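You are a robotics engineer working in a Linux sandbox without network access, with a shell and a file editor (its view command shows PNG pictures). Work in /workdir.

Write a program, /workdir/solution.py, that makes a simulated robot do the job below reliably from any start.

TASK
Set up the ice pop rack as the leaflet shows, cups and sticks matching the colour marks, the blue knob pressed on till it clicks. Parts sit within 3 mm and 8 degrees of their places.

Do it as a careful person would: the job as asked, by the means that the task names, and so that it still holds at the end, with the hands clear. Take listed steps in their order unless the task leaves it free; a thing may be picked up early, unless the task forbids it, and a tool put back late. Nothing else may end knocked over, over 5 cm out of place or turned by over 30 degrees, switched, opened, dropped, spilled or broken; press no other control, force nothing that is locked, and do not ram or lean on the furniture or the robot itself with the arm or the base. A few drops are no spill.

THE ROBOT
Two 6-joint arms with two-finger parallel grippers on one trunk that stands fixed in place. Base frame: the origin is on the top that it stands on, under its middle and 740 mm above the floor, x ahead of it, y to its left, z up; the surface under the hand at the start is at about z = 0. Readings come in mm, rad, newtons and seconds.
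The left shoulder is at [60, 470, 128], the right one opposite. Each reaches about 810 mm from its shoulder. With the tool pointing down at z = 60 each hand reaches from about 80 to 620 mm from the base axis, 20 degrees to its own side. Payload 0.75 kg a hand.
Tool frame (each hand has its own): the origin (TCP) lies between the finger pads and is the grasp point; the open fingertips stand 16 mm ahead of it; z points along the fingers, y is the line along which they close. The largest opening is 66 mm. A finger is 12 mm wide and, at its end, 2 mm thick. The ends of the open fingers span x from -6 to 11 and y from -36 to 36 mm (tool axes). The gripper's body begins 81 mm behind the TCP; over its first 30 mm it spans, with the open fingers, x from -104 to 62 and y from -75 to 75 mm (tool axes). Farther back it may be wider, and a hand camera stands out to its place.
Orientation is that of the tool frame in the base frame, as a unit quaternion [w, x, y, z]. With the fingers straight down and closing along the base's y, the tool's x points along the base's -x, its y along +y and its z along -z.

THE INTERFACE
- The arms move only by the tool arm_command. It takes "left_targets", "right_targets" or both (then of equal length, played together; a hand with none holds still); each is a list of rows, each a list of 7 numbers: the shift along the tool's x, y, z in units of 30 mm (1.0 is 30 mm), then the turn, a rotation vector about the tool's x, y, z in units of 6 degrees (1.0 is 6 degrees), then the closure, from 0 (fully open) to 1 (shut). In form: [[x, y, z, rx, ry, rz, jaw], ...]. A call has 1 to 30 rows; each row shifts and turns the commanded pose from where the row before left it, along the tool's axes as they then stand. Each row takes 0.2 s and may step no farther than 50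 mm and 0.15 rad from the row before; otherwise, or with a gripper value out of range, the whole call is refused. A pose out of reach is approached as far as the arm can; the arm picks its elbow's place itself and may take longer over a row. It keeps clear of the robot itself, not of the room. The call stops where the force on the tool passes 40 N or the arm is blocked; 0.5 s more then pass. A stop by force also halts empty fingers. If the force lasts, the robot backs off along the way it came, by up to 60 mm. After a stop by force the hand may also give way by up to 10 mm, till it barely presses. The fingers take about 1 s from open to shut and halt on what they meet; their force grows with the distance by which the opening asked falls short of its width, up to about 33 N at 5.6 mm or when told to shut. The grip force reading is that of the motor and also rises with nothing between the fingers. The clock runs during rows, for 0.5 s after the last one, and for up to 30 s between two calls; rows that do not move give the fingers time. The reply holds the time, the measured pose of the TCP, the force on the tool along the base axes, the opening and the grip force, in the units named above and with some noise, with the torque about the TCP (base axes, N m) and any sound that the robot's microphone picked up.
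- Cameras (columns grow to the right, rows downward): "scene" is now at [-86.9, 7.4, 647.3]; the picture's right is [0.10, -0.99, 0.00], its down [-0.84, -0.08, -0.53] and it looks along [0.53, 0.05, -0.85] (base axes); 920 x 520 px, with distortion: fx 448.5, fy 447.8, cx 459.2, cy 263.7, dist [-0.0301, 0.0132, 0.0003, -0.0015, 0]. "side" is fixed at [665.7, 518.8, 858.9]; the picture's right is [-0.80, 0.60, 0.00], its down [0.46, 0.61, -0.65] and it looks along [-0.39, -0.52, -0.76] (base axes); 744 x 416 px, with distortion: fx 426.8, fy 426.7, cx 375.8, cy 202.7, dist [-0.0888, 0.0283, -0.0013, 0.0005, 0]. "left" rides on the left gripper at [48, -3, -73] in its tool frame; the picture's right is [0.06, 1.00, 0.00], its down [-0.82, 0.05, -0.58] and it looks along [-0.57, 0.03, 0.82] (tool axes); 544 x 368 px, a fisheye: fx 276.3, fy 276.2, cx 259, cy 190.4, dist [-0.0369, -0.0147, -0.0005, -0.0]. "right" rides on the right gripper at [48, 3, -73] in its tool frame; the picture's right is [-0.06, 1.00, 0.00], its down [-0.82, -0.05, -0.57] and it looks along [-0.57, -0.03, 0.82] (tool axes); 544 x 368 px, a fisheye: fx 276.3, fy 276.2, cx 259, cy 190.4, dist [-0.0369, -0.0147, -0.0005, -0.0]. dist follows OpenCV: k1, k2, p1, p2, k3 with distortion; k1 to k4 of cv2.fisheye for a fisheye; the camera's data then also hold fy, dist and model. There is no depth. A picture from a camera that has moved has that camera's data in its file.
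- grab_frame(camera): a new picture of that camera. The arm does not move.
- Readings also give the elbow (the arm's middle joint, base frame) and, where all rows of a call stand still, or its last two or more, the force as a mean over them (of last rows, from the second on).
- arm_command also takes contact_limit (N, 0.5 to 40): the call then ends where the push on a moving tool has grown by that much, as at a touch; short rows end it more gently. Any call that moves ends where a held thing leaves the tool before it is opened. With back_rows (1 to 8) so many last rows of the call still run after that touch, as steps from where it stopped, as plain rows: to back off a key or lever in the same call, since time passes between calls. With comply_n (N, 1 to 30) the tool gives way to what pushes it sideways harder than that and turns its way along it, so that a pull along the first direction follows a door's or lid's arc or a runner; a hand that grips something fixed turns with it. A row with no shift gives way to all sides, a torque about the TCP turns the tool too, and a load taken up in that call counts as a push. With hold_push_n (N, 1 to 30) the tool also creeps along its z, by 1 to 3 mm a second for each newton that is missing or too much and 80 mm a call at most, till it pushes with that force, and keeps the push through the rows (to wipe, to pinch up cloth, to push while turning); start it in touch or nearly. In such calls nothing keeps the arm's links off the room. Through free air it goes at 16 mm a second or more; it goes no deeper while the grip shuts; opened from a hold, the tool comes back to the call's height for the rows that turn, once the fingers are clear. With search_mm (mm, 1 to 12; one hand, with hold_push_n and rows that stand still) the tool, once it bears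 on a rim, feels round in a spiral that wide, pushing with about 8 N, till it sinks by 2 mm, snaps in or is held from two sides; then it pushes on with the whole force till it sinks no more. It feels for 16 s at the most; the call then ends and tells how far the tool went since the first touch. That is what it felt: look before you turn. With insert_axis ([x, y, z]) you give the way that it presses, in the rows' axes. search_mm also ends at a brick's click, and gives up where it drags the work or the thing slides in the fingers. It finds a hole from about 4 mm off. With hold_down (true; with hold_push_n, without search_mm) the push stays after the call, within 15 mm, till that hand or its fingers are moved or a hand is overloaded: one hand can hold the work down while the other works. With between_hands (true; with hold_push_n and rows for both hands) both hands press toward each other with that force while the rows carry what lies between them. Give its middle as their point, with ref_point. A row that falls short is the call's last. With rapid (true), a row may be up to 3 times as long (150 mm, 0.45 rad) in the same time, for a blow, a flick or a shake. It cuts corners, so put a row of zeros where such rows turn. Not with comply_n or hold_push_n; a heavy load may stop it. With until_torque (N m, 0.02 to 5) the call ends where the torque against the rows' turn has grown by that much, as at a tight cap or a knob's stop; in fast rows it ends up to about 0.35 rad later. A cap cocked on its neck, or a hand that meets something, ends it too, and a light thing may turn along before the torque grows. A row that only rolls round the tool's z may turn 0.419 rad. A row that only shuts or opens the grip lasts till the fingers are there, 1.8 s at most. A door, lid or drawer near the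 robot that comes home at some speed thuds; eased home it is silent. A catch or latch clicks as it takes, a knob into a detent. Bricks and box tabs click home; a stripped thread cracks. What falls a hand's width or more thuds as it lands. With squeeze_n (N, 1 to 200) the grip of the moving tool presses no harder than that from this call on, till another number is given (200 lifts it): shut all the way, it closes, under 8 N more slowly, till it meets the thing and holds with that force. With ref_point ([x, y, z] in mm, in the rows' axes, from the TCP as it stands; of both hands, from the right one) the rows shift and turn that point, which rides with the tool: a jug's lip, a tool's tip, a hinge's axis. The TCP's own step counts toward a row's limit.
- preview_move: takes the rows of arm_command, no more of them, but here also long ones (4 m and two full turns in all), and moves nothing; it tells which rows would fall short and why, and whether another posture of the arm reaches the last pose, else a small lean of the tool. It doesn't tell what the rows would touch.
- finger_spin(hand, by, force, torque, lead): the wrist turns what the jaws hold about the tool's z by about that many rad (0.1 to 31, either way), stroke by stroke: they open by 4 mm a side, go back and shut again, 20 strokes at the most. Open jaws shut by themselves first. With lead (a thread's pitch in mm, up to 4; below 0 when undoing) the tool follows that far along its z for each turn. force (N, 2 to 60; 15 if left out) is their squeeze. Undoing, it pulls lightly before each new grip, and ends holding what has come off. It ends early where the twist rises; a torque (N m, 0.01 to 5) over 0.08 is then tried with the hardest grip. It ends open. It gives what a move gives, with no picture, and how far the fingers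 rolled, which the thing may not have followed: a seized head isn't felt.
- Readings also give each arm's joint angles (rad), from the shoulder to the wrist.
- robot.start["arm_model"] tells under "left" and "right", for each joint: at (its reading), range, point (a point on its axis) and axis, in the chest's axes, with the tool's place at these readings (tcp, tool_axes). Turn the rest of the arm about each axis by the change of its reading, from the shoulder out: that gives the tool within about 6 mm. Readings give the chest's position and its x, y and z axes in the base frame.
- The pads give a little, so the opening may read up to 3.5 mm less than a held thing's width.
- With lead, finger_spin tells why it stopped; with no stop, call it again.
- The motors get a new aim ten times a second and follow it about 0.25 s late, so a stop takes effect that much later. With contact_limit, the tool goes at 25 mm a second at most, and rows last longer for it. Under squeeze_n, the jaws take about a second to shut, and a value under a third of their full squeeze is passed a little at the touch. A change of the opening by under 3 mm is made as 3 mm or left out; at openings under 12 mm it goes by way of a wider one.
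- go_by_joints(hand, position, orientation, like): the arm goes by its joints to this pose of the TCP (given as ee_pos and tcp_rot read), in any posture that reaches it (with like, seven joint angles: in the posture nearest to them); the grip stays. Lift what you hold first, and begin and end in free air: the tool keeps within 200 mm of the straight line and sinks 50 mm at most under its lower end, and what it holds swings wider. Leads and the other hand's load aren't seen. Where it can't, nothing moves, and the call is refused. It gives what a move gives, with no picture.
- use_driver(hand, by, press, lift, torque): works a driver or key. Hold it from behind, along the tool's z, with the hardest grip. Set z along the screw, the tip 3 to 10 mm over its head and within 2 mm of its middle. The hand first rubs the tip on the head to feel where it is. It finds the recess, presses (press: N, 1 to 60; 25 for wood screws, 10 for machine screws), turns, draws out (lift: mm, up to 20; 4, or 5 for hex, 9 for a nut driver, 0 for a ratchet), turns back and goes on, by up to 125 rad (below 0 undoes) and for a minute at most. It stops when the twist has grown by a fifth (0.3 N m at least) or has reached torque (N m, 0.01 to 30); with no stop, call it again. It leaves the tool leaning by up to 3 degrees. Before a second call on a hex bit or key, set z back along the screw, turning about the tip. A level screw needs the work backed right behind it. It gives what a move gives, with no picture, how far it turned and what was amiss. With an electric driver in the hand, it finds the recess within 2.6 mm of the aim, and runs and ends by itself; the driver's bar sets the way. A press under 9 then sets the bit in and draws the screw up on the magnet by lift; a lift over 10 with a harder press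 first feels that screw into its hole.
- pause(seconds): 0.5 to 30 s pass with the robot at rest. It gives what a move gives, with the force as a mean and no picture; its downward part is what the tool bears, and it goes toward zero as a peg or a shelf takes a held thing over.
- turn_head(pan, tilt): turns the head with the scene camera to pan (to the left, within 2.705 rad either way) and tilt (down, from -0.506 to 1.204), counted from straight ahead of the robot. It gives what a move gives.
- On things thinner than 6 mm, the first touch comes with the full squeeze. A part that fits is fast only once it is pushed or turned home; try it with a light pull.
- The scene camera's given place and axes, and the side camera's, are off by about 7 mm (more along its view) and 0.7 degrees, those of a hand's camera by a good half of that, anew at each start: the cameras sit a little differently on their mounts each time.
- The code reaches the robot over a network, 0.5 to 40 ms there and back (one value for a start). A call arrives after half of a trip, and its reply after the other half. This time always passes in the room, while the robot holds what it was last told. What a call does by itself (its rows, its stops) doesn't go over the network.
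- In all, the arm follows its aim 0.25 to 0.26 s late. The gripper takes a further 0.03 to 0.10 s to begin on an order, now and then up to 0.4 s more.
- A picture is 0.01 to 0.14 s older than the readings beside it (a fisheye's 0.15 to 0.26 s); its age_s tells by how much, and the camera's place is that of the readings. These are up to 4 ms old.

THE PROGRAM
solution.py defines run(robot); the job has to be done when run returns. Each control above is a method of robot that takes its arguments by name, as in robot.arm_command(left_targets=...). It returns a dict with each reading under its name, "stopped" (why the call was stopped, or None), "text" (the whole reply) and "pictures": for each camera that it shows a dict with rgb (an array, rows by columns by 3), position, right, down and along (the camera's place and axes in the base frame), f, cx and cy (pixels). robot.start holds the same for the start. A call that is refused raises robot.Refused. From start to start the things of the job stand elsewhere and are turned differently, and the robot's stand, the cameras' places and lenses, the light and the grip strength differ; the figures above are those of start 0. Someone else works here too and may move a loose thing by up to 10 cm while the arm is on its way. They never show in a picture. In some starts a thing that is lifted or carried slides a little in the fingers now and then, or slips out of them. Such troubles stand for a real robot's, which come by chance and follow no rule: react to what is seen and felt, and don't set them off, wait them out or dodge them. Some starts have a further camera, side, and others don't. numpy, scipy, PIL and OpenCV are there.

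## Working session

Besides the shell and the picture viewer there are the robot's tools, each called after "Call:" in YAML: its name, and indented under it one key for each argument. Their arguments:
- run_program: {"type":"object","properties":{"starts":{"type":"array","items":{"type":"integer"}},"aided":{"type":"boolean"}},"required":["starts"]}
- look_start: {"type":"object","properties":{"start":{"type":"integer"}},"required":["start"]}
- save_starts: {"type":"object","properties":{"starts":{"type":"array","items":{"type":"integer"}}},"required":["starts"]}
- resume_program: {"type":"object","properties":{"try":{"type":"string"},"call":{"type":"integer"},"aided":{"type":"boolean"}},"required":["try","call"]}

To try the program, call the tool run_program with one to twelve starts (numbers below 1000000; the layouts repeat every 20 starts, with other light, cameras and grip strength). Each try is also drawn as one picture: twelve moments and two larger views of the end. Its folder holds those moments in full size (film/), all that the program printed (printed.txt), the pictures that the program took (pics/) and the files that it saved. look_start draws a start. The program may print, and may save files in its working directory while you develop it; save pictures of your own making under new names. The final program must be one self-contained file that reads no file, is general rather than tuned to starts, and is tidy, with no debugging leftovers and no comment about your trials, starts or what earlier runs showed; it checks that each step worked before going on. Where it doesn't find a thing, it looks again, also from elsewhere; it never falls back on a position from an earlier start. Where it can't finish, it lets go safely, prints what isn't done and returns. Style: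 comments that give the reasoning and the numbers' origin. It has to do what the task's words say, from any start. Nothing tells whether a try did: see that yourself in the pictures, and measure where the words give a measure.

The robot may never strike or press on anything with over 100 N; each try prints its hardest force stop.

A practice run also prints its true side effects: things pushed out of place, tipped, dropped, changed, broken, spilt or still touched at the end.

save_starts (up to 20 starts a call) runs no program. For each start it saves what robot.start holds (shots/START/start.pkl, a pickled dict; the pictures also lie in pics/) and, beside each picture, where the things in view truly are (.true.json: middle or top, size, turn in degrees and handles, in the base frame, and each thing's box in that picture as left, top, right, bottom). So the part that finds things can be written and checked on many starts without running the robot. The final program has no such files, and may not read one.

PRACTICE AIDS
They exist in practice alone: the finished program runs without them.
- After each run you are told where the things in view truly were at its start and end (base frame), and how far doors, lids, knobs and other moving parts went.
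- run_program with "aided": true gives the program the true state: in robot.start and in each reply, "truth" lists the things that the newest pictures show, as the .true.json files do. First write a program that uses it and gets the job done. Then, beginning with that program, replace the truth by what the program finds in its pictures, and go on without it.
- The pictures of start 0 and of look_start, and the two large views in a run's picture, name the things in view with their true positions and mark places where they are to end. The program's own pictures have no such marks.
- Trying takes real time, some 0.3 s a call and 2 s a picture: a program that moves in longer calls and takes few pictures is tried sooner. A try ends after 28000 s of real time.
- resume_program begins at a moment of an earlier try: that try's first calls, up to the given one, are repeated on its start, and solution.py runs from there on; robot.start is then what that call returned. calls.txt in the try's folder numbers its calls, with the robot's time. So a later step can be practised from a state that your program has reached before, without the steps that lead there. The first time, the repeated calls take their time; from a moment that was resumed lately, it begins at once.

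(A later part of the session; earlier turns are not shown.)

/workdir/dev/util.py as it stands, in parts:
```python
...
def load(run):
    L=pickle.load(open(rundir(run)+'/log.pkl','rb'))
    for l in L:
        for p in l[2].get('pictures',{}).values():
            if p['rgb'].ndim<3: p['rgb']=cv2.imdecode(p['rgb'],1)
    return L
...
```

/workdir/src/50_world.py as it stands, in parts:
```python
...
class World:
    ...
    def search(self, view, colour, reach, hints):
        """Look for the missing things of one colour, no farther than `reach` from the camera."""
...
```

```bash
cd /workdir; sed -n 1,280p src/80_job*
```

```text
# ---------------------------------------------------------------- the job

Seat = collections.namedtuple("Seat", "kind colour y z")   # where a part's top ends up, in the rack's frame


def tool_pose(at, camera_side, lean):
    """The tool pointing down with its camera toward a heading, and leaning that way."""
    return pose(at, rot_z(camera_side) @ rot_x(np.pi) @ rot_y(-lean))


class Job:
    def __init__(self, robot):
        self.robot, self.world = robot, World()
        self.arms = [Arm(robot, hand) for hand in SIDES]
        self.head_error = np.eye(4)
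        self.handled, self.trail = None, None   # the part last gone for, and where it last was

    # ---- looking and getting about

    def look(self, arm=None):
        """A picture from an arm's camera, or from the head's."""
        camera = arm.hand if arm else "scene"
        covers = [(STAND, np.eye(4))] + [b for other in self.arms if other is not arm for b in other.bodies()]
        if arm:
            covers.append((fingers(round(arm.opening), 1.0), arm.tool))
        view = View(self.robot.grab_frame(camera=camera)["pictures"][camera], covers)
        view.T = arm.tool @ arm.mount if arm else view.T @ self.head_error
        return view

    def obstacles(self, arm):
        return self.world.bodies() + [(STAND, np.eye(4))] + [b for other in self.arms if other is not arm for b in other.bodies()]

    def travel(self, arm, goal, opening=None):
        """Take an arm to these joint angles, with the other one parked. Gives whether it got there."""
        if goal is not PARKED:
            for other in self.arms:
                if other is not arm:
                    self.park(other)
        for _ in range(3):
            path = way_between(arm, goal, max(opening or 0, arm.opening), self.obstacles(arm))
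            if path is None:
                note("no way")  #D
                return False
            if opening is not None:
                arm.jaw = 1 - opening / WIDEST
            if arm.follow(path):
                return True
        return False

    def park(self, arm):
        if np.abs(arm.q - PARKED).max() > 0.15 and not self.travel(arm, PARKED):
            raise Unfinished(f"the {arm.hand} arm finds no free way back")

    def can_stand(self, arm, tool, room):
        q = joints_for(arm.hand, tool)
        bodies = arm_bodies(arm.hand, q, WIDEST)[:3]
        return (leeway(q) > 0.1 and lowest(bodies) > 110 and self.world.is_indoors(tool)
                and clearance(bodies, self.obstacles(arm), room) >= room)

    # ---- getting to know the table and the robot

    def find_fixtures(self):
        """Find the rack and the leaflet, turning the head where they don't show."""
        world = self.world
        for head in (None, (0.0, 1.0), (0.4, 0.95), (-0.4, 0.95), (0.0, 0.75)):
            if head:
                self.robot.turn_head(pan=head[0], tilt=head[1])
            view = self.look()
            world.find_table(view)
            if world.find_rack(view) and world.find_leaflet(view):
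                return view
        raise Unfinished("the rack or its leaflet is not to be seen")

    def calibrate(self, scene):
        """The readings are off by some degrees in each joint, and each camera sits a little off its mount.
        The fingers show how a hand's camera sits, and the rack, seen from three sides by each, shows the rest."""
        world, sightings = self.world, []
        guess = np.r_[world.rack.T[:2, 3], heading(world.rack.T[:, 0])]

        def errors(x):
            rack = pose((x[0], x[1], DECK), rot_z(x[2]))
            found = [miss(tool_at(arm.hand, angles + x[3:].reshape(2, 6)[self.arms.index(arm)]) @ arm.mount,
                          rack @ inv(seen), (0, 0, 100)) / np.repeat([0.8, 0.005], 3) for arm, angles, seen in sightings]
            return np.r_[(x[:3] - guess) / (12, 12, 0.015), x[3:] / np.tile(np.repeat([0.012, 0.04], 3), 2), *found]

        for arm in self.arms:
            side, shots = SIDES[arm.hand], []
            for at, camera_side, lean, opening in (((0, 150, 125), 90, 10, 66), ((-90, 90, 125), 170, 5, 50),
                                                   ((0, 70, 120), 90, 35, 34)):
                tool = world.rack.T @ tool_pose(np.multiply(at, (1, side, 1)), side * camera_side * DEG, lean * DEG)
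                inward = unit((shoulder(arm.hand) - tool[:3, 3]) * (1, 1, 0))
                tool = next((T for by in range(0, 240, 20) if self.can_stand(arm, T := shifted(tool, by * inward), 30)), None)
                if tool is not None and self.travel(arm, joints_for(arm.hand, tool), opening):
                    shots.append((self.look(arm), arm.angles, arm.opening))
            nominal = arm.mount
            found = search_and_fit(lambda d: [Sight(view, blade, inv(nominal @ nudge(d)) @ pose((0, s * opening / 2, 0)), [], "dark")
                                              for view, _, opening in shots for s, blade in FINGER_BLADES.items()],
                                   [2.2, 2.2, 4, 0.004, 0.004, 0.004])
            arm.mount = nominal @ nudge(found.x)
            note("mount", arm.hand, found.x * [1, 1, 1, 57, 57, 57], np.array(found.shares))  #D
            for view, angles, opening in shots:
                tool = tool_at(arm.hand, angles + arm.offsets)
                view.T = tool @ arm.mount
                covers = [(fingers(round(opening), 1.0), tool)]
                known = any(a is arm for a, _, _ in sightings)
                found = search_and_fit(lambda d: [sight(view, RACK.shape, world.rack.T, covers, camera=view.T @ nudge(d))],
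                                       np.repeat([4, 0.015] if known else [9, 0.04], 3), 4000, 6)
                note("rack", found.x * [1, 1, 1, 57, 57, 57], found.shares[0])  #D
                show("cal", [sight(view, RACK.shape, world.rack.T, covers, camera=view.T @ nudge(found.x))])  #D
                if found.shares[0] > 0.55:
                    sightings.append((arm, angles, inv(view.T @ nudge(found.x)) @ world.rack.T))
                    x = least_squares(errors, np.r_[guess, np.zeros(12)], loss="soft_l1", f_scale=2).x
                    world.rack.T = pose((x[0], x[1], DECK), rot_z(x[2]))
                    self.arms[0].offsets, self.arms[1].offsets = x[3:].reshape(2, 6)
            if not any(a is arm for a, _, _ in sightings):
                raise Unfinished(f"the {arm.hand} hand's camera doesn't make out the rack")
        note("offsets", x[:2], x[2:] / DEG, "\n", errors(x)[15:].reshape(-1, 6))  #D
        found = search_and_fit(lambda d: [sight(scene, RACK.shape, world.rack.T, scene.covers, camera=scene.T @ nudge(d))],
                               [5, 5, 9, 0.008, 0.008, 0.008])
        self.head_error = nudge(found.x)
        note("head", found.x * [1, 1, 1, 57, 57, 57], found.shares)  #D
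        scene = View(scene.picture, scene.covers)
        scene.T = scene.T @ self.head_error
        world.find_table(scene)
        world.find_leaflet(scene)
        return scene

    def survey(self):
        for arm in self.arms:
            self.park(arm)
        view = self.look()
        self.world.update(view)
        show_world("survey", self.world, view)  #D
        return view

    def unseen(self, view, points):
        """Which points a picture doesn't show."""
        own = apply(inv(view.T), points)
        hidden = ~view.shows(view.lens(own), 15) | (own[:, 2] < 20) | (norm(own, axis=1) > (380 if view.fisheye else np.inf))
        for shape, T in view.covers + self.world.bodies():
            back = inv(T)
            hidden[~hidden] = shape.hides(apply(back, view.T[:3, 3]), apply(back, points[~hidden]))
        return hidden

    def hunt(self, wanted):
        """Look for missing things with the head, then with the hands: where one was lost, and where the head can't see."""
        world, view = self.world, self.survey()
        if all(t.T is not None for t in wanted):
            return
        grid = np.array(list(itertools.product(range(-40, 720, 22), range(-700, 701, 22), [8.0])))
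        grid = grid[(world.inside_table(grid) > 30) & (STAND.distance(grid) > 10)]
        for shape, T in world.bodies():
            grid = grid[shape.distance(apply(inv(T), grid)) > 6]
        behind, aside = apply(inv(world.leaflet.T), grid)[:, :2].T
        grid = grid[behind < np.where(np.abs(aside) < 210, 0, 150)]
        worth = 0.05 + self.unseen(view, grid)
        if self.handled in wanted:
            worth *= 1 + 8 * np.exp(-(norm(grid[:, :2] - self.trail[:2], axis=1) / 150) ** 2)
        lens, rng = self.look(self.arms[0]), np.random.default_rng(len(grid))
        for _ in range(14):
            options = []
            for target in rng.choice(grid, 150, p=worth / worth.sum()):
                arm = self.arms[rng.integers(2)]
                tool = tool_pose((0, 0, 0), rng.uniform(-np.pi, np.pi), rng.uniform(-35, 25) * DEG)
                # The clearest part of a hand's picture lies 15 degrees off the fingers' way, beside their tips.
                sightline = tool[:3, :3] @ (-0.26, 0, 0.97)
                tool[:3, 3] = target - rng.uniform(220, 280) * sightline - tool[:3, :3] @ arm.mount[:3, 3]
                if self.can_stand(arm, tool, 25):
                    lens.T, lens.covers = tool @ arm.mount, [(fingers(WIDEST), tool)]
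                    options.append((worth @ self.unseen(lens, grid), arm, tool))
            _, arm, tool = min(options, key=lambda o: o[0], default=(0, None, None))
            if arm and self.travel(arm, joints_for(arm.hand, tool), WIDEST):
                view = self.look(arm)
                world.update(view, 400)
                show_world("hunt", world, view)  #D
                if all(t.T is not None for t in wanted):
                    return
                worth[~self.unseen(view, grid)] *= 0.15

    # ---- taking and putting

    def take(self, thing, carry):
        """Look at a part from close by, and lift it. Gives False, with empty hands, where it is not as planned."""
        world, arm, grasp = self.world, carry.arm, carry.grasp
        planned = carry.tool @ inv(grasp.tool)
        view = self.look(arm)
        world.seek(view, thing)
        show_world("hover", world, view, thing)  #D
        for back, slack in ((22, 20), (0, 6)):
            if thing.T is None:
                break
            T = thing.kind.nearest(thing.T, planned)
            tool, (far, turn) = T @ grasp.tool, gap(T, planned)
            room = room_for(arm, thing.kind.nearest(world.settled(thing), T) @ grasp.tool, grasp.opening, world.bodies([thing]))
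            note("seen off by", as_nudge(inv(planned) @ T) * [1, 1, 1, 57, 57, 57])  #D
            if far > slack or turn > 20 * DEG or room < -1:
                break
            planned = T
            if back:
                arm.glide(backed_off(tool, back))
                view = self.look(arm)
                world.recheck(view, thing)
                show_world("near", world, view, thing)  #D
                continue
            arm.trim(backed_off(tool, 20), PAD, (1.5, 1.5, 4, 0.03, 0.03, 0.03))
            arm.feel(tool, 7)
            note("at grasp", miss(arm.tool, tool, PAD) * [1, 1, 1, 57, 57, 57])  #D
            if norm(miss(arm.tool, tool, PAD)[:3]) < 5 and arm.trim(tool, PAD, (2.5, 2.5, 1.5, 0.05, 0.05, 0.05)):
                arm.set_jaws(0)
                note("width", arm.opening, miss(arm.tool, tool, PAD) * [1, 1, 1, 57, 57, 57])  #D
                # The pads give, so the opening reads about 1.2 mm less than the width.
                if abs(arm.opening + 1.2 - grasp.width) < 3:
                    # Shutting centres the part between the fingers and squares it to them.
                    d = as_nudge(inv(arm.tool) @ tool) * (1, 0, 1, 0, 1, 0)
                    rise = Place(world, thing, T).rise
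                    arm.load, arm.grip, arm.width = thing, nudge(d) @ inv(grasp.tool), arm.opening
                    thing.T, thing.held, thing.home = None, True, None
                    arm.glide(shifted(arm.tool, (rise + 4) * UP), 10)
                    return True
                arm.set_jaws(grasp.opening)
        if gap(arm.tool, backed_off(carry.tool, STANDOFF))[0] > 15:
            arm.glide(backed_off(arm.tool, 40))
        return False

    def see_grip(self, arm, view):
        """Measure how the part sits in the fingers; it may have slid or swung."""
        thing, about = arm.load, apply(inv(arm.grip), PAD)
        covers = view.covers[-1:] + [(t.kind.shape, t.T) for t in (self.world.rack, self.world.guide) if t.T is not None]

        def sights(d):
            return [sight(view, thing.kind.shape, arm.tool @ varied(arm.grip, d, about), covers, thing.colour)]

        # The knob is too short and round to show a small swing.
        swing = 0.004 if thing.kind is KNOB else 0.03
        near = fit(sights, [2.5, 1, 2.5, 0.025, swing, 0.025], (10, 5, 3))
        wide = search_and_fit(sights, [5, 1, 6, 0.025, 8 * swing, 0.025], 1500, 2)
        found = wide if wide.shares[0] > near.shares[0] + 0.1 else near
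        note("grip", found.x * [1, 1, 1, 57, 57, 57], near.shares[0], wide.shares[0])  #D
        if found.shares[0] > 0.3:
            arm.grip = varied(arm.grip, found.x, about)
        view.covers.append((thing.kind.hull, arm.tool @ arm.grip))

    def see_holder(self, arm, view, holder, seat):
        """Where a hand's picture puts a seat of the rack or the guide, or None. What is left of the arm's error
        cancels that way, since the held part is measured in the same picture."""
        shape = GUIDE_HOLES if holder.kind is GUIDE else holder.kind.shape
        covers, about = self.world.covers(view, [holder]), apply(inv(holder.T), seat[:3, 3])
        T = shifted(holder.T, arm.drift)
        found = fit(lambda d: [sight(view, shape, varied(T, d, about), covers)], [2.5, 2.5, 1.5, 0.012, 0.012, 0.012], (8, 4, 3))
        note("holder", (found.x + np.r_[arm.drift, 0, 0, 0]) * [1, 1, 1, 57, 57, 57], found.shares[0], np.diag(found.spread)[:3] ** 0.5)  #D
        self.last = sight(view, shape, varied(T, found.x, about), covers)  #D
        if found.shares[0] < 0.35 or np.diag(found.spread)[:2].max() > 1:
            return None
        seen = varied(shifted(seat, arm.drift), found.x, (0, 0, 0))
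        arm.drift = arm.drift + 0.3 * found.x[:3]
        return seen

    def insert(self, arm, place, nominal):
        """Line the held part up over its seat by sight, and feel it down. Gives whether it went in."""
        kind = arm.load.kind
        entry, foot = ENTRIES[kind], -2 * kind.hull.half[2] * UP
        seat = shifted(nominal, arm.drift)

        def look_again():
            nonlocal seat
            view = self.look(arm)
            self.see_grip(arm, view)
            seen = self.see_holder(arm, view, place.holder, nominal)
            show("aim", [self.last, sight(view, arm.load.kind.shape, arm.tool @ arm.grip, view.covers[-2:-1], arm.load.colour)])  #D
            seat = seat if seen is None else seen

        def tool_for(z):
            return seat @ pose((*aside, z)) @ inv(arm.grip)

        def hover():
            """Where the shoulder's arc through the mouth of the seat begins; from 10 mm up the foot doesn't hide it."""
            return tool_at(arm.hand, swung(arm.hand, joints_for(arm.hand, tool_for(entry.height - 2)), 12))

        def offset():
            return apply(inv(seat) @ arm.tool @ arm.grip, foot) - foot
```

```bash
cd /workdir; sed -n 281,540p src/80_job*; cat dev/hooks.py dev/build.py
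```

```text
        def height():
            return offset()[2]

        def astray():
            note("error", miss(arm.tool, hover(), apply(arm.grip, foot)) * [1, 1, 1, 57, 57, 57])  #D
            return np.abs(miss(arm.tool, hover(), apply(arm.grip, foot)) / entry.tolerance).max()

        # The guide hides the whole rack under it, so the rack is looked at past its side.
        over = arm.tool
        if kind is GUIDE:
            arm.glide(shifted(over, -50 * nominal[:3, 0]))
        look_again()
        if kind is GUIDE:
            arm.glide(over)
        # The seat lies a mm or so from where it is seen. Each miss tells where it is not, and the next aim
        # is the spot with the most belief within the play.
        spots = np.array(list(itertools.product(np.arange(-5, 5.1, 0.5), repeat=2)))
        belief = (1 + (spots ** 2).sum(1) / 4) ** -3
        covered = np.exp(-(((spots[:, None] - spots) / entry.play) ** 2).sum(2))
        end = 6 if kind is KNOB else 0   # the knob stops short: it has to be pressed
        for _ in range(10):
            aside = spots[np.argmax(covered @ belief)]
            note("aside", aside)  #D
            # A part that has slid up in the grip may be let go of 3 mm early.
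            room = room_for(arm, shifted(nominal, 3 * UP) @ inv(arm.grip), arm.width + 6, place.others)
            if room < -1 or not arm.glide(hover(), 10):
                return False
            for _ in range(3):
                arm.trim(hover(), apply(arm.grip, foot), entry.tolerance, 6)
                look_again()
                if astray() < 1.5:
                    break
            if arm.dip(height() - max(entry.height - 8, end + 2)):
                note("dipped", apply(inv(seat) @ arm.tool @ arm.grip, foot) - foot, arm.reply[arm.hand + "_contact_force"])  #D
                for goal, stride in ((end + 8, 12), (end, 4)):
                    if height() > goal + 1 and not arm.feel(tool_for(goal), stride):
                        break
                    note("down", apply(inv(seat) @ arm.tool @ arm.grip, foot) - foot, arm.reply[arm.hand + "_contact_force"])  #D
            if height() > end + 4:
                note("held back", apply(inv(seat) @ arm.tool @ arm.grip, foot) - foot, arm.reply[arm.hand + "_contact_force"])  #D
                look_again()   # it may be home all the same, if it has slid down in the fingers
            if height() < end + 4:
                return True
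            if height() > entry.height - 8:
                belief *= np.where((np.abs(spots - offset()[:2]) < 0.8 * np.array(entry.play)).all(1), 0.1, 1)
            arm.glide(shifted(arm.tool, (entry.height + 10 - height()) * UP), 10)
        return False

    def set_down(self, arm, T):
        """Put the held part on the table, after a look at the spot. Gives whether it got there."""
        world, view = self.world, self.look(arm)
        self.see_grip(arm, view)
        world.update(view, 260)
        if (clearance([(arm.load.kind.hull, T)], world.bodies([world.battens]), 5) < 5
                or room_for(arm, T @ inv(arm.grip), arm.width + 6, world.bodies()) < 0
                or not arm.glide(shifted(T, 8 * UP) @ inv(arm.grip))):
            return False
        arm.trim(shifted(T, 8 * UP) @ inv(arm.grip), PAD, (5, 5, 3, 0.025, 0.025, 0.1))
        arm.feel(shifted(T, -4 * UP) @ inv(arm.grip), 3, 4)
        note("set down", (arm.tool @ arm.grip)[2, 3] - T[2, 3])  #D
        return True

    def let_go(self, arm):
        thing, arm.load = arm.load, None
        thing.T, thing.held = arm.tool @ arm.grip, False
        self.trail = thing.middle
        arm.set_jaws(arm.width + 15)
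        arm.glide(backed_off(arm.tool, STANDOFF - 10), 8)

    def put(self, arm, place, T):
        """Take the held part to a place and let go of it there. Gives False, still holding it, where that fails."""
        thing, over = arm.load, shifted(T, (place.rise + 8) * UP)
        if not self.travel(arm, joints_for(arm.hand, over @ inv(arm.grip))):
            return False
        arm.clicked = False
        if not (self.insert(arm, place, T) if place.holder else self.set_down(arm, T)):
            return False
        locks = place.holder and thing.kind is KNOB
        if locks:
            arm.press(35)   # short of the robot's stop at 40 N, after which it would back off and pull at the knob
        self.let_go(arm)
        if locks and not arm.clicked:
            # The knob may have slid in the grip; the shut fingertips can't slide past its top.
            start = arm.tool
            tips = pose(T[:3, 3] + 8 * UP - start[:3, :3] @ PAD, start[:3, :3])
            arm.set_jaws(0)
            arm.glide(shifted(tips, 10 * UP))
            arm.trim(shifted(tips, 10 * UP), PAD, (1.5, 1.5, 3, 0.05, 0.05, 0.05))
            arm.feel(shifted(tips, -4 * UP), 4)
            arm.press(40)
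            arm.glide(start)
        return True

    def put_aside(self, arm, origin):
        """Put the held part where its grip allows, so that it can be taken anew."""
        options = [(place.penalty + awkwardness(arm.hand, T @ inv(arm.grip), place.rise), place, T)
                   for place in stopovers(self.world, arm.load, True) + origin for T in place.kind.alike(place.T)]
        roomy = ((place, T) for cost, place, T in sorted(options, key=lambda o: o[0])
                 if cost < np.inf and room_for(arm, T @ inv(arm.grip), arm.width + 15, place.others) > 1)
        if not any(self.put(arm, place, T) for place, T in itertools.islice(roomy, 3)):
            raise Unfinished(f"there is no place to put {arm.load} down")

    def check(self, arm, thing, seat):
        """See whether a part sits in its seat. The seats centre the parts, so one that is off is far off."""
        world, view = self.world, self.look(arm)
        nominal = self.seat_pose(seat)
        thing.T = nominal
        seen = self.see_holder(arm, view, world.guide if seat.kind is GUIDE else self.holder(seat), nominal)
        if seat.kind is GUIDE:
            T, there = seen, nominal
        else:
            there = shifted(nominal, arm.drift) if seen is None else seen
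            T, share = world.refine(view, thing.kind, there, thing.colour, [thing])
            show("check", [self.last, sight(view, thing.kind.shape, T, world.covers(view, [thing]), thing.colour)])  #D
            note("share", share)  #D
            T = T if share > 0.4 else None
        if T is not None and (seat.kind is not KNOB or arm.clicked):
            # One picture tells a thing's distance far less well than its direction.
            off, sightline = T[:3, 3] - there[:3, 3], unit(there[:3, 3] - view.T[:3, 3])
            note("check", thing, off, norm(np.cross(off, sightline)), off @ sightline, gap(there, thing.kind.nearest(T, there))[1] / DEG)  #D
            if norm(np.cross(off, sightline)) < 3 and abs(off @ sightline) < 7 and gap(there, thing.kind.nearest(T, there))[1] < 8 * DEG:
                thing.home = seat
                return True
        note("CHECK FAILED")  #D
        world.update(view, 260)
        return False

    # ---- the leaflet's steps

    def seat_pose(self, seat):
        if seat.kind in (KNOB, STICK):
            return self.world.guide.T @ pose((0, seat.y, seat.z - 20))
        return self.world.rack.T @ pose((0, seat.y, seat.z))

    def holder(self, seat):
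        return self.world.guide if seat.kind in (KNOB, STICK) else self.world.rack

    def seats(self):
        """In the leaflet's order: cups on the left, then on the right, guide, knob, sticks on the left, then on the right."""
        marks = list(zip(self.world.marks, SLOTS))
        return ([Seat(CUP, colour, y, 12) for colour, y in marks] + [Seat(GUIDE, "pale", 0, 20), Seat(KNOB, "blue", 0, 46)]
                + [Seat(STICK, colour, y, 48) for colour, y in marks])

    def open_seats(self):
        return [seat for seat in self.seats() if all(t.home != seat for t in self.world.loose)]

    def work_on(self, seat):
        """Carry a part one stage toward a seat."""
        world = self.world
        things = [t for t in world.loose if (t.kind, t.colour) == seat[:2] and not t.home]
        if missing := [t for t in things if t.T is None]:
            self.hunt(missing)
        # Of two like parts, one that is on its way goes first, else the one farther to the seat's side.
        known = sorted((t for t in things if t.T is not None), key=lambda t: (t is not self.handled, -t.middle[1] * seat.y))
        for thing in known:
            if route := best_route(world, self.arms, thing, Place(world, thing, self.seat_pose(seat), self.holder(seat))):
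                break
        else:
            raise Unfinished(f"no grasp takes {things[0]} to its place" if known else f"{things[0]} is not to be found")
        note("=====", thing, thing.middle, seat.y, [(c.arm.hand, c.grasp.width, round(c.grasp.lean / DEG), round(float(c.cost), 1)) for c in route])  #D
        self.handled, self.trail = thing, thing.middle
        carry, arm = route[0], route[0].arm
        if not self.travel(arm, joints_for(arm.hand, backed_off(carry.tool, STANDOFF)), carry.grasp.opening):
            world.setbacks.append(carry.tool)
            self.survey()
            return
        if gap(thing.T, self.seat_pose(seat))[0] < 12 and self.check(arm, thing, seat):
            return
        origin = [Place(world, thing, carry.tool @ inv(carry.grasp.tool))] * (thing.kind is GUIDE)
        with self.minding_slips(arm):
            if not self.take(thing, carry):
                world.setbacks.append(carry.tool)
            elif not self.put(arm, carry.place, carry.end):
                world.setbacks.append(carry.end @ carry.grasp.tool)
                self.put_aside(arm, origin)
            elif len(route) == 1:
                self.check(arm, thing, seat)

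    @contextlib.contextmanager
    def minding_slips(self, arm):
        try:
            yield
        except Slipped:
            note("SLIPPED", arm.reply["text"].split("time_s")[0], arm.tool[:3, 3])  #D
            arm.load.held, arm.load = False, None
            self.trail = arm.tool[:3, 3]
            arm.glide(shifted(arm.tool, 30 * UP))
            self.survey()

    def get_ready(self):
        if dev_resume(self): return  #D
        for arm in self.arms:
            self.park(arm)
        scene = self.find_fixtures()
        self.world.update(scene)
        scene = self.calibrate(scene)
        for thing in self.world.loose:
            thing.T = None
        self.world.update(scene)
        show_world("survey", self.world, scene)  #D

    def review(self):
        """With the hands out of the way, see with the head that the knob and the sticks still show over the guide."""
        view = self.survey()
        for thing in self.world.loose:
            if thing.kind in (KNOB, STICK):
                pixels = view.pixels(apply(thing.T, box(-4, 4, -3, 3, -6, 0)))
                note("review", thing, sample(view.paint(thing.colour), pixels[None]).mean())  #D
                if view.shows(pixels).all() and sample(view.paint(thing.colour), pixels[None]).mean() < 0.3:
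                    thing.home = None

    def work(self):
        self.get_ready()
        tries = collections.Counter()
        while seats := self.open_seats():
            dev_dump(self)  #D
            if not tries[seats[0]]:
                self.world.setbacks = []
            tries[seats[0]] += 1
            if tries[seats[0]] > 16:
                raise Unfinished(f"16 tries did not get the {seats[0].kind.name} into its place")
            self.work_on(seats[0])
            if not self.open_seats():
                self.review()

    def withdraw(self):
        """Put down whatever is held, at the worst on what lies under it, and get the hands clear."""
        for arm in sorted(self.arms, key=lambda a: a.load is None):
            with contextlib.suppress(Unfinished, self.robot.Refused), self.minding_slips(arm):
                if arm.load:
                    self.put_aside(arm, [])
            with contextlib.suppress(Unfinished, self.robot.Refused), self.minding_slips(arm):
                if arm.load:
                    arm.feel(shifted(arm.tool, -lowest(arm.bodies()) * UP), 6, 4)
                    self.let_go(arm)
                self.park(arm)


def run(robot):
    robot = dev_begin(robot)  #D
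    job = Job(robot)
    try:
        job.work()
        print("The rack is set up.")
    except (Unfinished, robot.Refused) as trouble:
        job.withdraw()
        left = [str(t) for t in job.world.pops + [job.world.guide, job.world.knob] if not t.home]
        print(f"Not finished: {trouble}. Not in place: {', '.join(left)}.")
    finally:  #D
        dev_end(job)  #D


# ---------------------------------------------------------------- development only
import pickle as _pickle, time as _time, traceback as _tb, os as _os
np.set_printoptions(suppress=True, linewidth=200, precision=2)
_D = {"n": 0, "t": 0, "log": [], "pic": 0, "t0": _time.time(), "truth": None, "dir": "."}


def note(*a):
    if _D["dir"] == "." and "f" not in _D:
        _D["f"] = open("notes.txt", "w")
    print(f"[{_D['n']} {_D['t']:.0f}s]", *[f"{x:.2f}" if isinstance(x, float) else x for x in a], flush=True, file=_D.get("f"))


def show(name, sights):
    if not sights or _D["dir"] is None:
        return
    v = sights[0].view
    k = 2 if v.fisheye else 1.5
    im = cv2.resize(v.rgb, None, fx=k, fy=k, interpolation=cv2.INTER_CUBIC)
    for s in sights:
        e = Edges(s, 3)
        if len(e.points):
            for p, b in zip(e.start, e.choose(s.seen, 1.0)[1]):
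                cv2.circle(im, tuple(int(round(x)) for x in ((p + .5) * k - .5) * 8), 7, (255, 0, 255) if b < .3 else (0, 0, 255), -1, cv2.LINE_AA, 3)
    cv2.imwrite(f"{_D['dir']}/v{_D['n']:04d}_{name}.jpg", (im[::-1, ::-1] if v.fisheye else im)[..., ::-1], [1, 80])


def show_world(name, w, v, thing=None):
    ts = [t for t in w.known() if t.kind is not BATTENS and (not v.fisheye or norm(t.middle - v.T[:3, 3]) < 400)]
    show(name, [sight(v, t.kind.shape, t.T, w.covers(v, [t])) for t in ts])
    lost = [str(t) for t in w.loose if t.T is None and not t.held]
    if thing is not None and thing.T is not None:
        tr = [t for t in _D["truth"] or [] if t["name"].endswith(thing.kind.name)]
        tr = min(tr, key=lambda t: norm(thing.middle - t["centre"]), default=None)
        note(name, thing.middle, f"tilt {tilt(thing.T) / DEG:.0f}", *(["true off", thing.middle - tr["centre"], tr["tilt"]] if tr else []), *(["lost", lost] if lost else []))
    else:
        note(name, "lost", lost)


class _Spy:
    def __init__(s, robot):
        s._r, s.start, s.Refused = robot, robot.start, robot.Refused
        s._add("start", {}, robot.start)

    def _add(s, n, k, r):
        d = {a: b for a, b in r.items() if a != "pictures"}
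        d["pictures"] = {c: dict(p, rgb=cv2.imencode(".png", p["rgb"])[1]) for c, p in r.get("pictures", {}).items()}
        _D["log"].append((n, k, d, None))
        _D["t"] = r.get("time_s", _D["t"])
        if "truth" in r and n == "grab_frame":
            _D["truth"] = r["truth"]["things"] if isinstance(r["truth"], dict) else r["truth"]
        extra = [l for l in r.get("text", "").split("\n") if "sound" in l or "hear" in l or "microphone" in l]
        if extra:
            note("SOUND", extra)

    def __getattr__(s, n):
        def f(**k):
            _D["n"] += 1
            try:
                r = getattr(s._r, n)(**k)
            except s.Refused as e:
                note("REFUSED", n, e)
                _D["log"].append((n, k, {"refused": str(e)}, None))
                raise
            s._add(n, k, r)
            return r
        return f


def dev_begin(robot):
    return _Spy(robot)


def dev_end(job):
    note("real", _time.time() - _D["t0"], "cpu", _time.process_time(), "pictures", sum(l[0] == "grab_frame" for l in _D["log"]))
    if _D["dir"] == ".":
        _pickle.dump(_D["log"], open("log.pkl", "wb"))


def dev_state(job):
    w = job.world
    seats = job.seats()
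    return dict(arms=[(a.offsets, a.mount, a.lag.weights, a.lag.spread, a.aim, a.adrift, a.jaw) for a in job.arms],
                things=[(t.T, seats.index(t.home) if t.home else None) for t in [w.rack, w.leaflet, w.battens] + w.loose],
                marks=w.marks, table=w.table, head=job.head_error)


def dev_dump(job):
    _D.setdefault("states", {})[_D["n"]] = _pickle.dumps(dev_state(job))
    if _D["dir"] == ".":
        _pickle.dump(_D["states"], open("states.pkl", "wb"))


def dev_resume(job):
    if "RESUME" not in globals():
        return False
    s, w = _pickle.loads(RESUME), job.world
    w.marks, w.table, job.head_error = s["marks"], s["table"], s["head"]
    for a, v in zip(job.arms, s["arms"]):
        a.offsets, a.mount, a.lag.weights, a.lag.spread, a.aim, a.adrift, a.jaw = v
    for t, (T, h) in zip([w.rack, w.leaflet, w.battens] + w.loose, s["things"]):
        t.T, t.home = T, None if h is None else job.seats()[h]
    if "EXPERIMENT" in globals():
        EXPERIMENT(job)
    return True
# python dev/build.py [final] [RUN:CALL] [extra.py]
import glob,sys,pickle
s=''.join(open(f).read() for f in sorted(glob.glob('/workdir/src/*.py')))
if 'final' in sys.argv: s=''.join(l for l in s.splitlines(True) if not l.rstrip().endswith('#D'))
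else:
    s+=open('/workdir/dev/hooks.py').read()
    for a in sys.argv[1:]:
        if ':' in a:
            from util import rundir;r,c=a.split(':');c=int(c);S=pickle.load(open(rundir(r)+'/states.pkl','rb'))
            if c not in S: sys.exit(f'states: {list(S)}')
            s+=f'\nRESUME={S[c]!r}\n'
        elif a.endswith('.py'): s+='\n'+open(a).read()
compile(s,'solution','exec');open('/workdir/solution.py','w').write(s);print(len(s.splitlines()),'lines')
```

```bash
cd /workdir; ls runs | tr '\n' ' '; echo; grep -H -A4 SLIPPED runs/*/notes.txt | cut -c1-260; cat dev/t_drop.py dev/state.py
```

```text
002_start0 003_start1 004_start15 005_start1 006_start1 007_start1 008_start1 009_start1 010_start1 011_start1 011_start15 012_start15 013_start0 013_start13 013_start16 013_start3 013_start4 013_start5 013_start6 013_start7 014_start10 014_start11 014_start12 014_start14 014_start16 014_start17 014_start18 014_start19 014_start2 014_start3 014_start8 014_start9 015_start16 016_start20 016_start21 016_start23 016_start24 016_start26 016_start29 016_start30 016_start32 016_start33 016_start35 016_start37 016_start38 
runs/014_start3/notes.txt:[59 142s] SLIPPED  [484.55 262.62  74.54]
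runs/014_start3/notes.txt-[63 148s] survey lost []
runs/014_start3/notes.txt-[63 148s] ===== the yellow cup [455.44 244.61  11.95] 70 [('left', 52, 80, 0.1), ('right', 52, -40, 3.1), ('left', 52, 0, 1.0)]
runs/014_start3/notes.txt-[65 165s] hover [455.42 243.88  12.71] tilt 83 true off [ 0.42 -0.12 -0.29] 84
runs/014_start3/notes.txt-[65 165s] seen off by [-0.28  1.09 -0.37 -0.42  0.45 -0.01]
--
runs/014_start3/notes.txt:[76 178s] SLIPPED  [483.84 268.03  79.43]
runs/014_start3/notes.txt-[80 184s] survey lost []
runs/014_start3/notes.txt-[80 184s] ===== the yellow cup [452.68 246.19  11.95] 70 [('left', 52, 80, 0.1), ('right', 52, -40, 3.1), ('left', 52, 0, 1.0)]
runs/014_start3/notes.txt-[82 202s] hover [452.77 245.33  12.44] tilt 83 true off [ 0.77  0.33 -0.56] 84
runs/014_start3/notes.txt-[82 202s] seen off by [-0.11  0.86 -0.38 -0.5   0.97  0.14]
--
runs/016_start20/notes.txt:[215 365s] SLIPPED  [ 325.05 -156.54  205.6 ]
runs/016_start20/notes.txt-[219 372s] survey lost []
runs/016_start20/notes.txt-[219 372s] ===== the red cup [ 326.26 -159.85   49.  ] -108 [('right', 52, 0, 1.9)]
runs/016_start20/notes.txt-[221 379s] holder [ 0.57 -0.1   0.42 -0.04 -0.04 -0.13] 0.84 [0.07 0.07 0.21]
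runs/016_start20/notes.txt-[221 379s] share 0.82
# python t_drop.py kind N layouts... : routes for a part that has fallen somewhere between its start and its seat
import sys,time
from t_plan import *
kindname,N=sys.argv[1],int(sys.argv[2])
for i in map(int,sys.argv[3:]):
    w,arms=world(i);rng=np.random.default_rng(i)
    seats=[(CUP,c,y,12,w.rack) for c,y in zip(w.marks,SLOTS)]+[(GUIDE,'pale',0,20,w.rack),(KNOB,'blue',0,46,w.guide)]+[(STICK,c,y,48,w.guide) for c,y in zip(w.marks,SLOTS)]
    for kind,c,y,z,holder in seats:
        ts=[t for t in w.loose if t.kind is kind and t.colour==c and not t.home];T=w.rack.T@pose((0,y,z))
        t=max(ts,key=lambda t:t.middle[1])
        if kind.name==kindname:
            a=t.middle[:2]
            for k in range(N):
                while 1:
                    xy=a+(T[:2,3]-a)*rng.uniform()+rng.normal(0,40,2)
                    R=kind.lies[rng.choice({'stick':[0],'cup':[1,1,1,2,3],'knob':[1,1,2],'guide':[0]}[kindname])][0]
                    t.T=kind.resting(rot_z(rng.uniform(0,7))@R,xy)
                    room=clearance([t.body],w.bodies([t]),60)
                    if room>1: break
                t0=time.time();r=best_route(w,arms,t,Place(w,t,T,holder))
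                print(i,y,np.round(xy),f'tilt {tilt(t.T)/DEG:.0f} head {heading(t.T[:,2])/DEG:.0f} room {room:.0f} {time.time()-t0:.0f}s','NONE' if not r else ' > '.join(f"{c.arm.hand[0]}{c.grasp.width}@{c.grasp.lean/DEG:.0f}->{c.place.holder.kind.name if c.place.holder else round(tilt(c.end)/DEG)}" for c in r)+f'({sum(c.cost for c in r):.0f})',flush=True)
        t.T=T;t.home=True
from lib import *
def state(run,call=None):
    S=pickle.load(open(rundir(run)+'/states.pkl','rb'));call=call or max(S)
    L=pickle.load(open(rundir(run)+'/log.pkl','rb'))
    class R: pass
    r=R();r.start=next(l[2] for l in L[:call+1][::-1] if 'left_ee_pos' in l[2])
    job=Job(r);import lib;lib.RESUME=S[call];dev_resume(job);del lib.RESUME
    return job
def dump(w):
    for t in [w.rack,w.leaflet,w.battens]+w.loose: print(' ',t,None if t.T is None else (t.middle,round(tilt(t.T)/DEG,1),round(heading(t.T[:,0])/DEG)),'home'*bool(t.home))
if __name__=='__main__':
    import sys
    dump(state(sys.argv[1],int(sys.argv[2]) if sys.argv[2:] else None).world)
```

```bash
cd /workdir; for f in runs/01[46]_*/notes.txt; do awk -v f=$f '/=====/{l=$0} /seen off by/{gsub(/[\[\]]/," "); if ($6*$6+$7*$7>200) print f, substr(l,1,60), $0}' $f; done | cut -c1-200; grep -c "hunt" runs/01[46]_*/notes.txt | tr '\n' ' '; cat runs/016_start20/printed.txt | tail -30; ls runs/016_start20 | grep -v "^v"
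```

```text
runs/014_start10/notes.txt:0 runs/014_start11/notes.txt:0 runs/014_start12/notes.txt:0 runs/014_start14/notes.txt:0 runs/014_start16/notes.txt:0 runs/014_start17/notes.txt:0 runs/014_start18/notes.txt:0 runs/014_start19/notes.txt:0 runs/014_start2/notes.txt:0 runs/014_start3/notes.txt:0 runs/014_start8/notes.txt:0 runs/014_start9/notes.txt:0 runs/016_start20/notes.txt:0 runs/016_start21/notes.txt:0 runs/016_start23/notes.txt:0 runs/016_start24/notes.txt:0 runs/016_start26/notes.txt:0 runs/016_start29/notes.txt:0 runs/016_start30/notes.txt:0 runs/016_start32/notes.txt:0 runs/016_start33/notes.txt:0 runs/016_start35/notes.txt:0 runs/016_start37/notes.txt:0 runs/016_start38/notes.txt:0 The rack is set up.
calls.txt
film
film.png
log.pkl
notes.txt
pics
printed.txt
solution.py
states.pkl
```

```bash
cd /workdir; cat > dev/t_moved.py <<'E'
# python t_moved.py RUN... : takes at which the part was not where it had been seen
import sys,glob,re
for r in sys.argv[1:]:
  for f in sorted(glob.glob(f'/workdir/runs/{int(r):03d}_*/notes.txt')):
    last=''
    for l in open(f):
        if '=====' in l: last=l[:70].strip()
        if 'seen off by' in l:
            v=[float(x) for x in l.split('by')[1].strip(' []\n').split()]
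            if v[0]**2+v[1]**2+v[2]**2>225 or max(map(abs,v[3:]))>20: print(f.split('/')[3],last,v)
        if re.search(r'hover lost',l): print(f.split('/')[3],last,l.strip()[:80])
E
python dev/t_moved.py 11 13 14 16; cat dev/t_slides.py | head -20; python dev/t_slides.py 14 16 | head -40
```

```text
import re,glob,sys
for f in sorted(f for r in sys.argv[1:] for f in glob.glob(f'/workdir/runs/{int(r):03d}_*/notes.txt')):
    cur='';k=0
    for l in open(f):
        if '=====' in l: cur=l.split('=====')[1].split('[')[0];k+=1
        m=re.search(r'\] grip \[(.*?)\]',l)
        if m:
            x=[float(v) for v in m[1].split()]
            if max(abs(x[0]),abs(x[2]))>2.5 or abs(x[4])>4: print(f.split('/')[3],k,cur,l.strip())
        if 'SLIPPED' in l: print(f.split('/')[3],k,cur,l.strip())
014_start10 3  the green cup  [93 174s] grip [ 1.37  0.19  4.2  -1.09 -1.33 -0.33] 0.36 0.61
014_start12 5  the green cup  [211 325s] grip [-2.53 -0.11  3.55 -1.36 -0.56 -0.64] 0.86 0.86
014_start16 13  the yellow stick  [459 634s] grip [-1.94  0.12 -2.09 -0.58 -6.89  0.08] 0.73 0.73
014_start18 13  the yellow stick  [439 624s] grip [ 0.75  0.03 -1.65  0.16 -4.05  0.17] 0.80 0.80
014_start19 3  the green cup  [88 174s] grip [ 0.04  0.15  3.89 -1.21  0.25 -0.56] 0.67 0.67
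014_start19 7  the red cup  [202 341s] grip [-0.09  0.14  5.54 -0.99 -0.21 -0.36] 0.66 0.66
014_start2 3  the red cup  [76 170s] grip [-1.08  0.15  4.07  0.23  0.07 -0.19] 0.83 0.83
014_start2 6  the green cup  [158 284s] grip [ 0.8  -0.08  3.73  0.51 -0.47  0.2 ] 0.39 0.67
014_start3 2  the yellow cup  [59 142s] SLIPPED  [484.55 262.62  74.54]
014_start3 3  the yellow cup  [76 178s] SLIPPED  [483.84 268.03  79.43]
014_start3 8  the yellow cup  [204 385s] grip [0.46 0.01 3.41 0.09 1.   0.06] 0.65 0.65
014_start3 14  the knob  [387 642s] grip [ 0.32 -0.14 -1.18  0.19 -4.19 -0.04] 0.49 0.63
014_start9 7  the guide  [224 348s] grip [-0.73 -0.02  4.69  0.01  0.21 -0.02] 0.74 0.75
016_start20 7  the red cup  [215 365s] SLIPPED  [ 325.05 -156.54  205.6 ]
016_start20 10  the knob  [264 439s] grip [-2.32 -0.15  2.69  0.03  0.    0.06] 0.66 0.68
016_start20 12  the yellow stick  [337 526s] grip [ 0.75 -0.05  2.68  1.48 -0.15  0.97] 0.63 0.66
016_start24 5  the yellow cup  [125 227s] grip [ 1.16 -0.08  4.7   0.72  0.68  0.22] 0.36 0.66
016_start24 11  the yellow stick  [324 502s] grip [ 0.72 -0.06 -3.22 -0.21 -0.2   0.01] 0.54 0.55
016_start24 15  the red stick  [491 705s] grip [ 1.88 -0.2   3.28  0.58 14.12 -0.27] 0.65 0.81
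016_start29 7  the guide  [213 351s] grip [-0.54 -0.03  2.83  0.23  0.08 -0.01] 0.79 0.79
016_start29 8  the knob  [242 391s] grip [ 1.47 -0.16  6.35  0.94 -0.17 -0.24] 0.65 0.74
```

```bash
cd /workdir/dev; (timeout 500 python t_drop.py cup 2 1 > /tmp/c1.txt &  timeout 500 python t_drop.py cup 2 15 > /tmp/c2.txt; wait); cat /tmp/c1.txt /tmp/c2.txt
```

```text
1 108 [328. 233.] tilt 180 head 35 room 4 13s NONE
1 108 [215. 403.] tilt 180 head -134 room 24 13s l39@130->83 > r52@40->0 > l52@10->rack(12)
1 70 [201. 212.] tilt 83 head 105 room 9 10s NONE
1 70 [235. 203.] tilt 83 head 160 room 1 14s l52@80->83 > r52@-40->0 > r52@20->rack(7)
1 32 [268. 399.] tilt 180 head 99 room 27 11s l39@130->83 > r52@-40->0 > r52@10->rack(11)
1 32 [327. 293.] tilt 180 head -161 room 8 10s NONE
1 -32 [166. 150.] tilt 83 head -173 room 20 9s l39@-80->83 > l52@40->0 > r52@0->rack(6)
1 -32 [180. 125.] tilt 83 head 169 room 9 9s l19@-80->83 > l32@-40->0 > r52@0->rack(7)
1 -70 [150.  58.] tilt 83 head -159 room 8 10s l52@-100->83 > l52@40->0 > r52@0->rack(4)
1 -70 [185.   2.] tilt 180 head -144 room 2 9s r39@130->83 > l52@40->0 > r52@0->rack(11)
1 -108 [471.  51.] tilt 180 head -46 room 15 11s NONE
1 -108 [488. -57.] tilt 83 head -129 room 22 11s r19@-70->83 > r32@-40->0 > r52@0->rack(7)
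15 108 [473. 287.] tilt 83 head 93 room 20 11s NONE
15 108 [471. 282.] tilt 83 head 3 room 3 9s l52@-70->83 > l52@-40->0 > l52@0->rack(4)
15 70 [304. 233.] tilt 83 head 97 room 2 9s l52@-100->83 > l52@-40->0 > l52@0->rack(6)
15 70 [ 34. 362.] tilt 83 head -89 room 58 8s NONE
15 32 [482. 184.] tilt 83 head 96 room 27 9s l52@60->0 > l52@0->rack(7)
15 32 [484. 122.] tilt 83 head -6 room 20 9s l52@90->83 > r52@-40->0 > l52@0->rack(4)
15 -32 [211. 200.] tilt 83 head -112 room 15 15s r32@-60->0 > l52@10->rack(10)
15 -32 [139. 137.] tilt 83 head 134 room 1 16s l52@80->83 > r52@-40->0 > l52@10->rack(5)
15 -70 [192.  51.] tilt 83 head -127 room 6 2s r52@40->rack(5)
15 -70 [174.  -9.] tilt 83 head -85 room 29 2s r52@40->rack(5)
15 -108 [224. 202.] tilt 83 head 14 room 14 10s l19@50->0 > r52@10->rack(8)
15 -108 [156. 267.] tilt 83 head 65 room 45 10s l19@-40->0 > r52@10->rack(8)
```

```bash
cd /workdir/dev; cat > /tmp/mv.py <<'E'
import pickle,glob,numpy as np
for f in sorted(glob.glob('/workdir/runs/01[134]_*/log.pkl')):
    L=pickle.load(open(f,'rb'));first={};rep=set()
    for k,(n,kw,d,_) in enumerate(L):
        if 'truth' in d and n in('start','grab_frame'):
            tr=d['truth']['things'] if isinstance(d['truth'],dict) else d['truth']
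            if k==0 and f.endswith('011_start1/log.pkl'): print(tr[0], [t['name'] for t in tr])
            for t in tr:
                if t['name'] in('rack','guide') or 'rest' in t['name'] or 'leaflet' in t['name']: pass
            pts=[(t['name'],np.array(t['centre'])) for t in tr if 'centre' in t]
            if k==0: base=pts
            elif k<45:
                for nm,c in pts:
                    ds=[np.linalg.norm(c-b) for n2,b in base if n2==nm]
                    if ds and min(ds)>8 and nm not in rep: rep.add(nm);print(f.split('/')[3],k,nm,c,round(min(ds)))
E
python /tmp/mv.py; cd ..; cat runs/01[46]_*/notes.txt | grep "seen off by" | sed 's/.*by//; s/[][]//g' | awk '{d=sqrt($1*$1+$2*$2+$3*$3); h[int(d/2)*2]++} END{for(k in h) print k,h[k]}' | sort -n
```

```text
{'name': 'red ice pop cup', 'centre': [209.0, 390.0, 37.0], 'size': [32.0, 52.0, 74.0], 'yaw': 65.0, 'tilt': 0, 'foot_top_z': [0.0, 74.0]} ['red ice pop cup', 'red ice pop stick', 'yellow ice pop cup', 'yellow ice pop stick', 'green ice pop cup', 'green ice pop stick', 'yellow ice pop cup', 'yellow ice pop stick', 'green ice pop cup', 'green ice pop stick', 'red ice pop cup', 'red ice pop stick', 'stick guide', 'lock knob', 'cup rest', 'cup rest']
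011_start1 30 red ice pop cup [380.  59. 157.] 167
011_start15 31 red ice pop cup [378. 159. 157.] 185
013_start0 32 red ice pop cup [331.  57. 160.] 170
013_start13 30 red ice pop cup [378. -43. 159.] 175
013_start16 32 red ice pop cup [378. 157. 156.] 174
013_start3 30 red ice pop cup [380. 159. 160.] 280
013_start4 5 stick rest [ 197. -319.   31.] 134
013_start4 31 red ice pop cup [330. 107. 156.] 153
013_start5 31 red ice pop cup [379.  58. 159.] 281
013_start6 5 cup rest [270. 255.  33.] 115
013_start6 14 stick rest [ 449. -316.   31.] 198
013_start6 31 red ice pop cup [382.  57. 160.] 395
013_start7 31 red ice pop cup [331.   9. 157.] 247
014_start10 31 red ice pop cup [379.  57. 159.] 147
014_start11 32 red ice pop cup [380.  57. 160.] 147
014_start12 31 red ice pop cup [379.  58. 157.] 247
014_start14 31 red ice pop cup [330. 159. 158.] 204
014_start16 31 red ice pop cup [380. 158. 158.] 174
014_start17 31 red ice pop cup [332. 106. 159.] 238
014_start18 31 red ice pop cup [379. 158. 159.] 147
014_start19 31 red ice pop cup [379. 109. 159.] 203
014_start2 32 red ice pop cup [382.  59. 158.] 172
014_start3 31 red ice pop cup [380. 159. 160.] 280
014_start8 5 stick rest [ 423. -356.   31.] 164
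014_start8 31 red ice pop cup [379.  57. 160.] 216
014_start9 32 red ice pop cup [380.  57. 156.] 185
0 528
2 159
4 24
6 4
10 2
```

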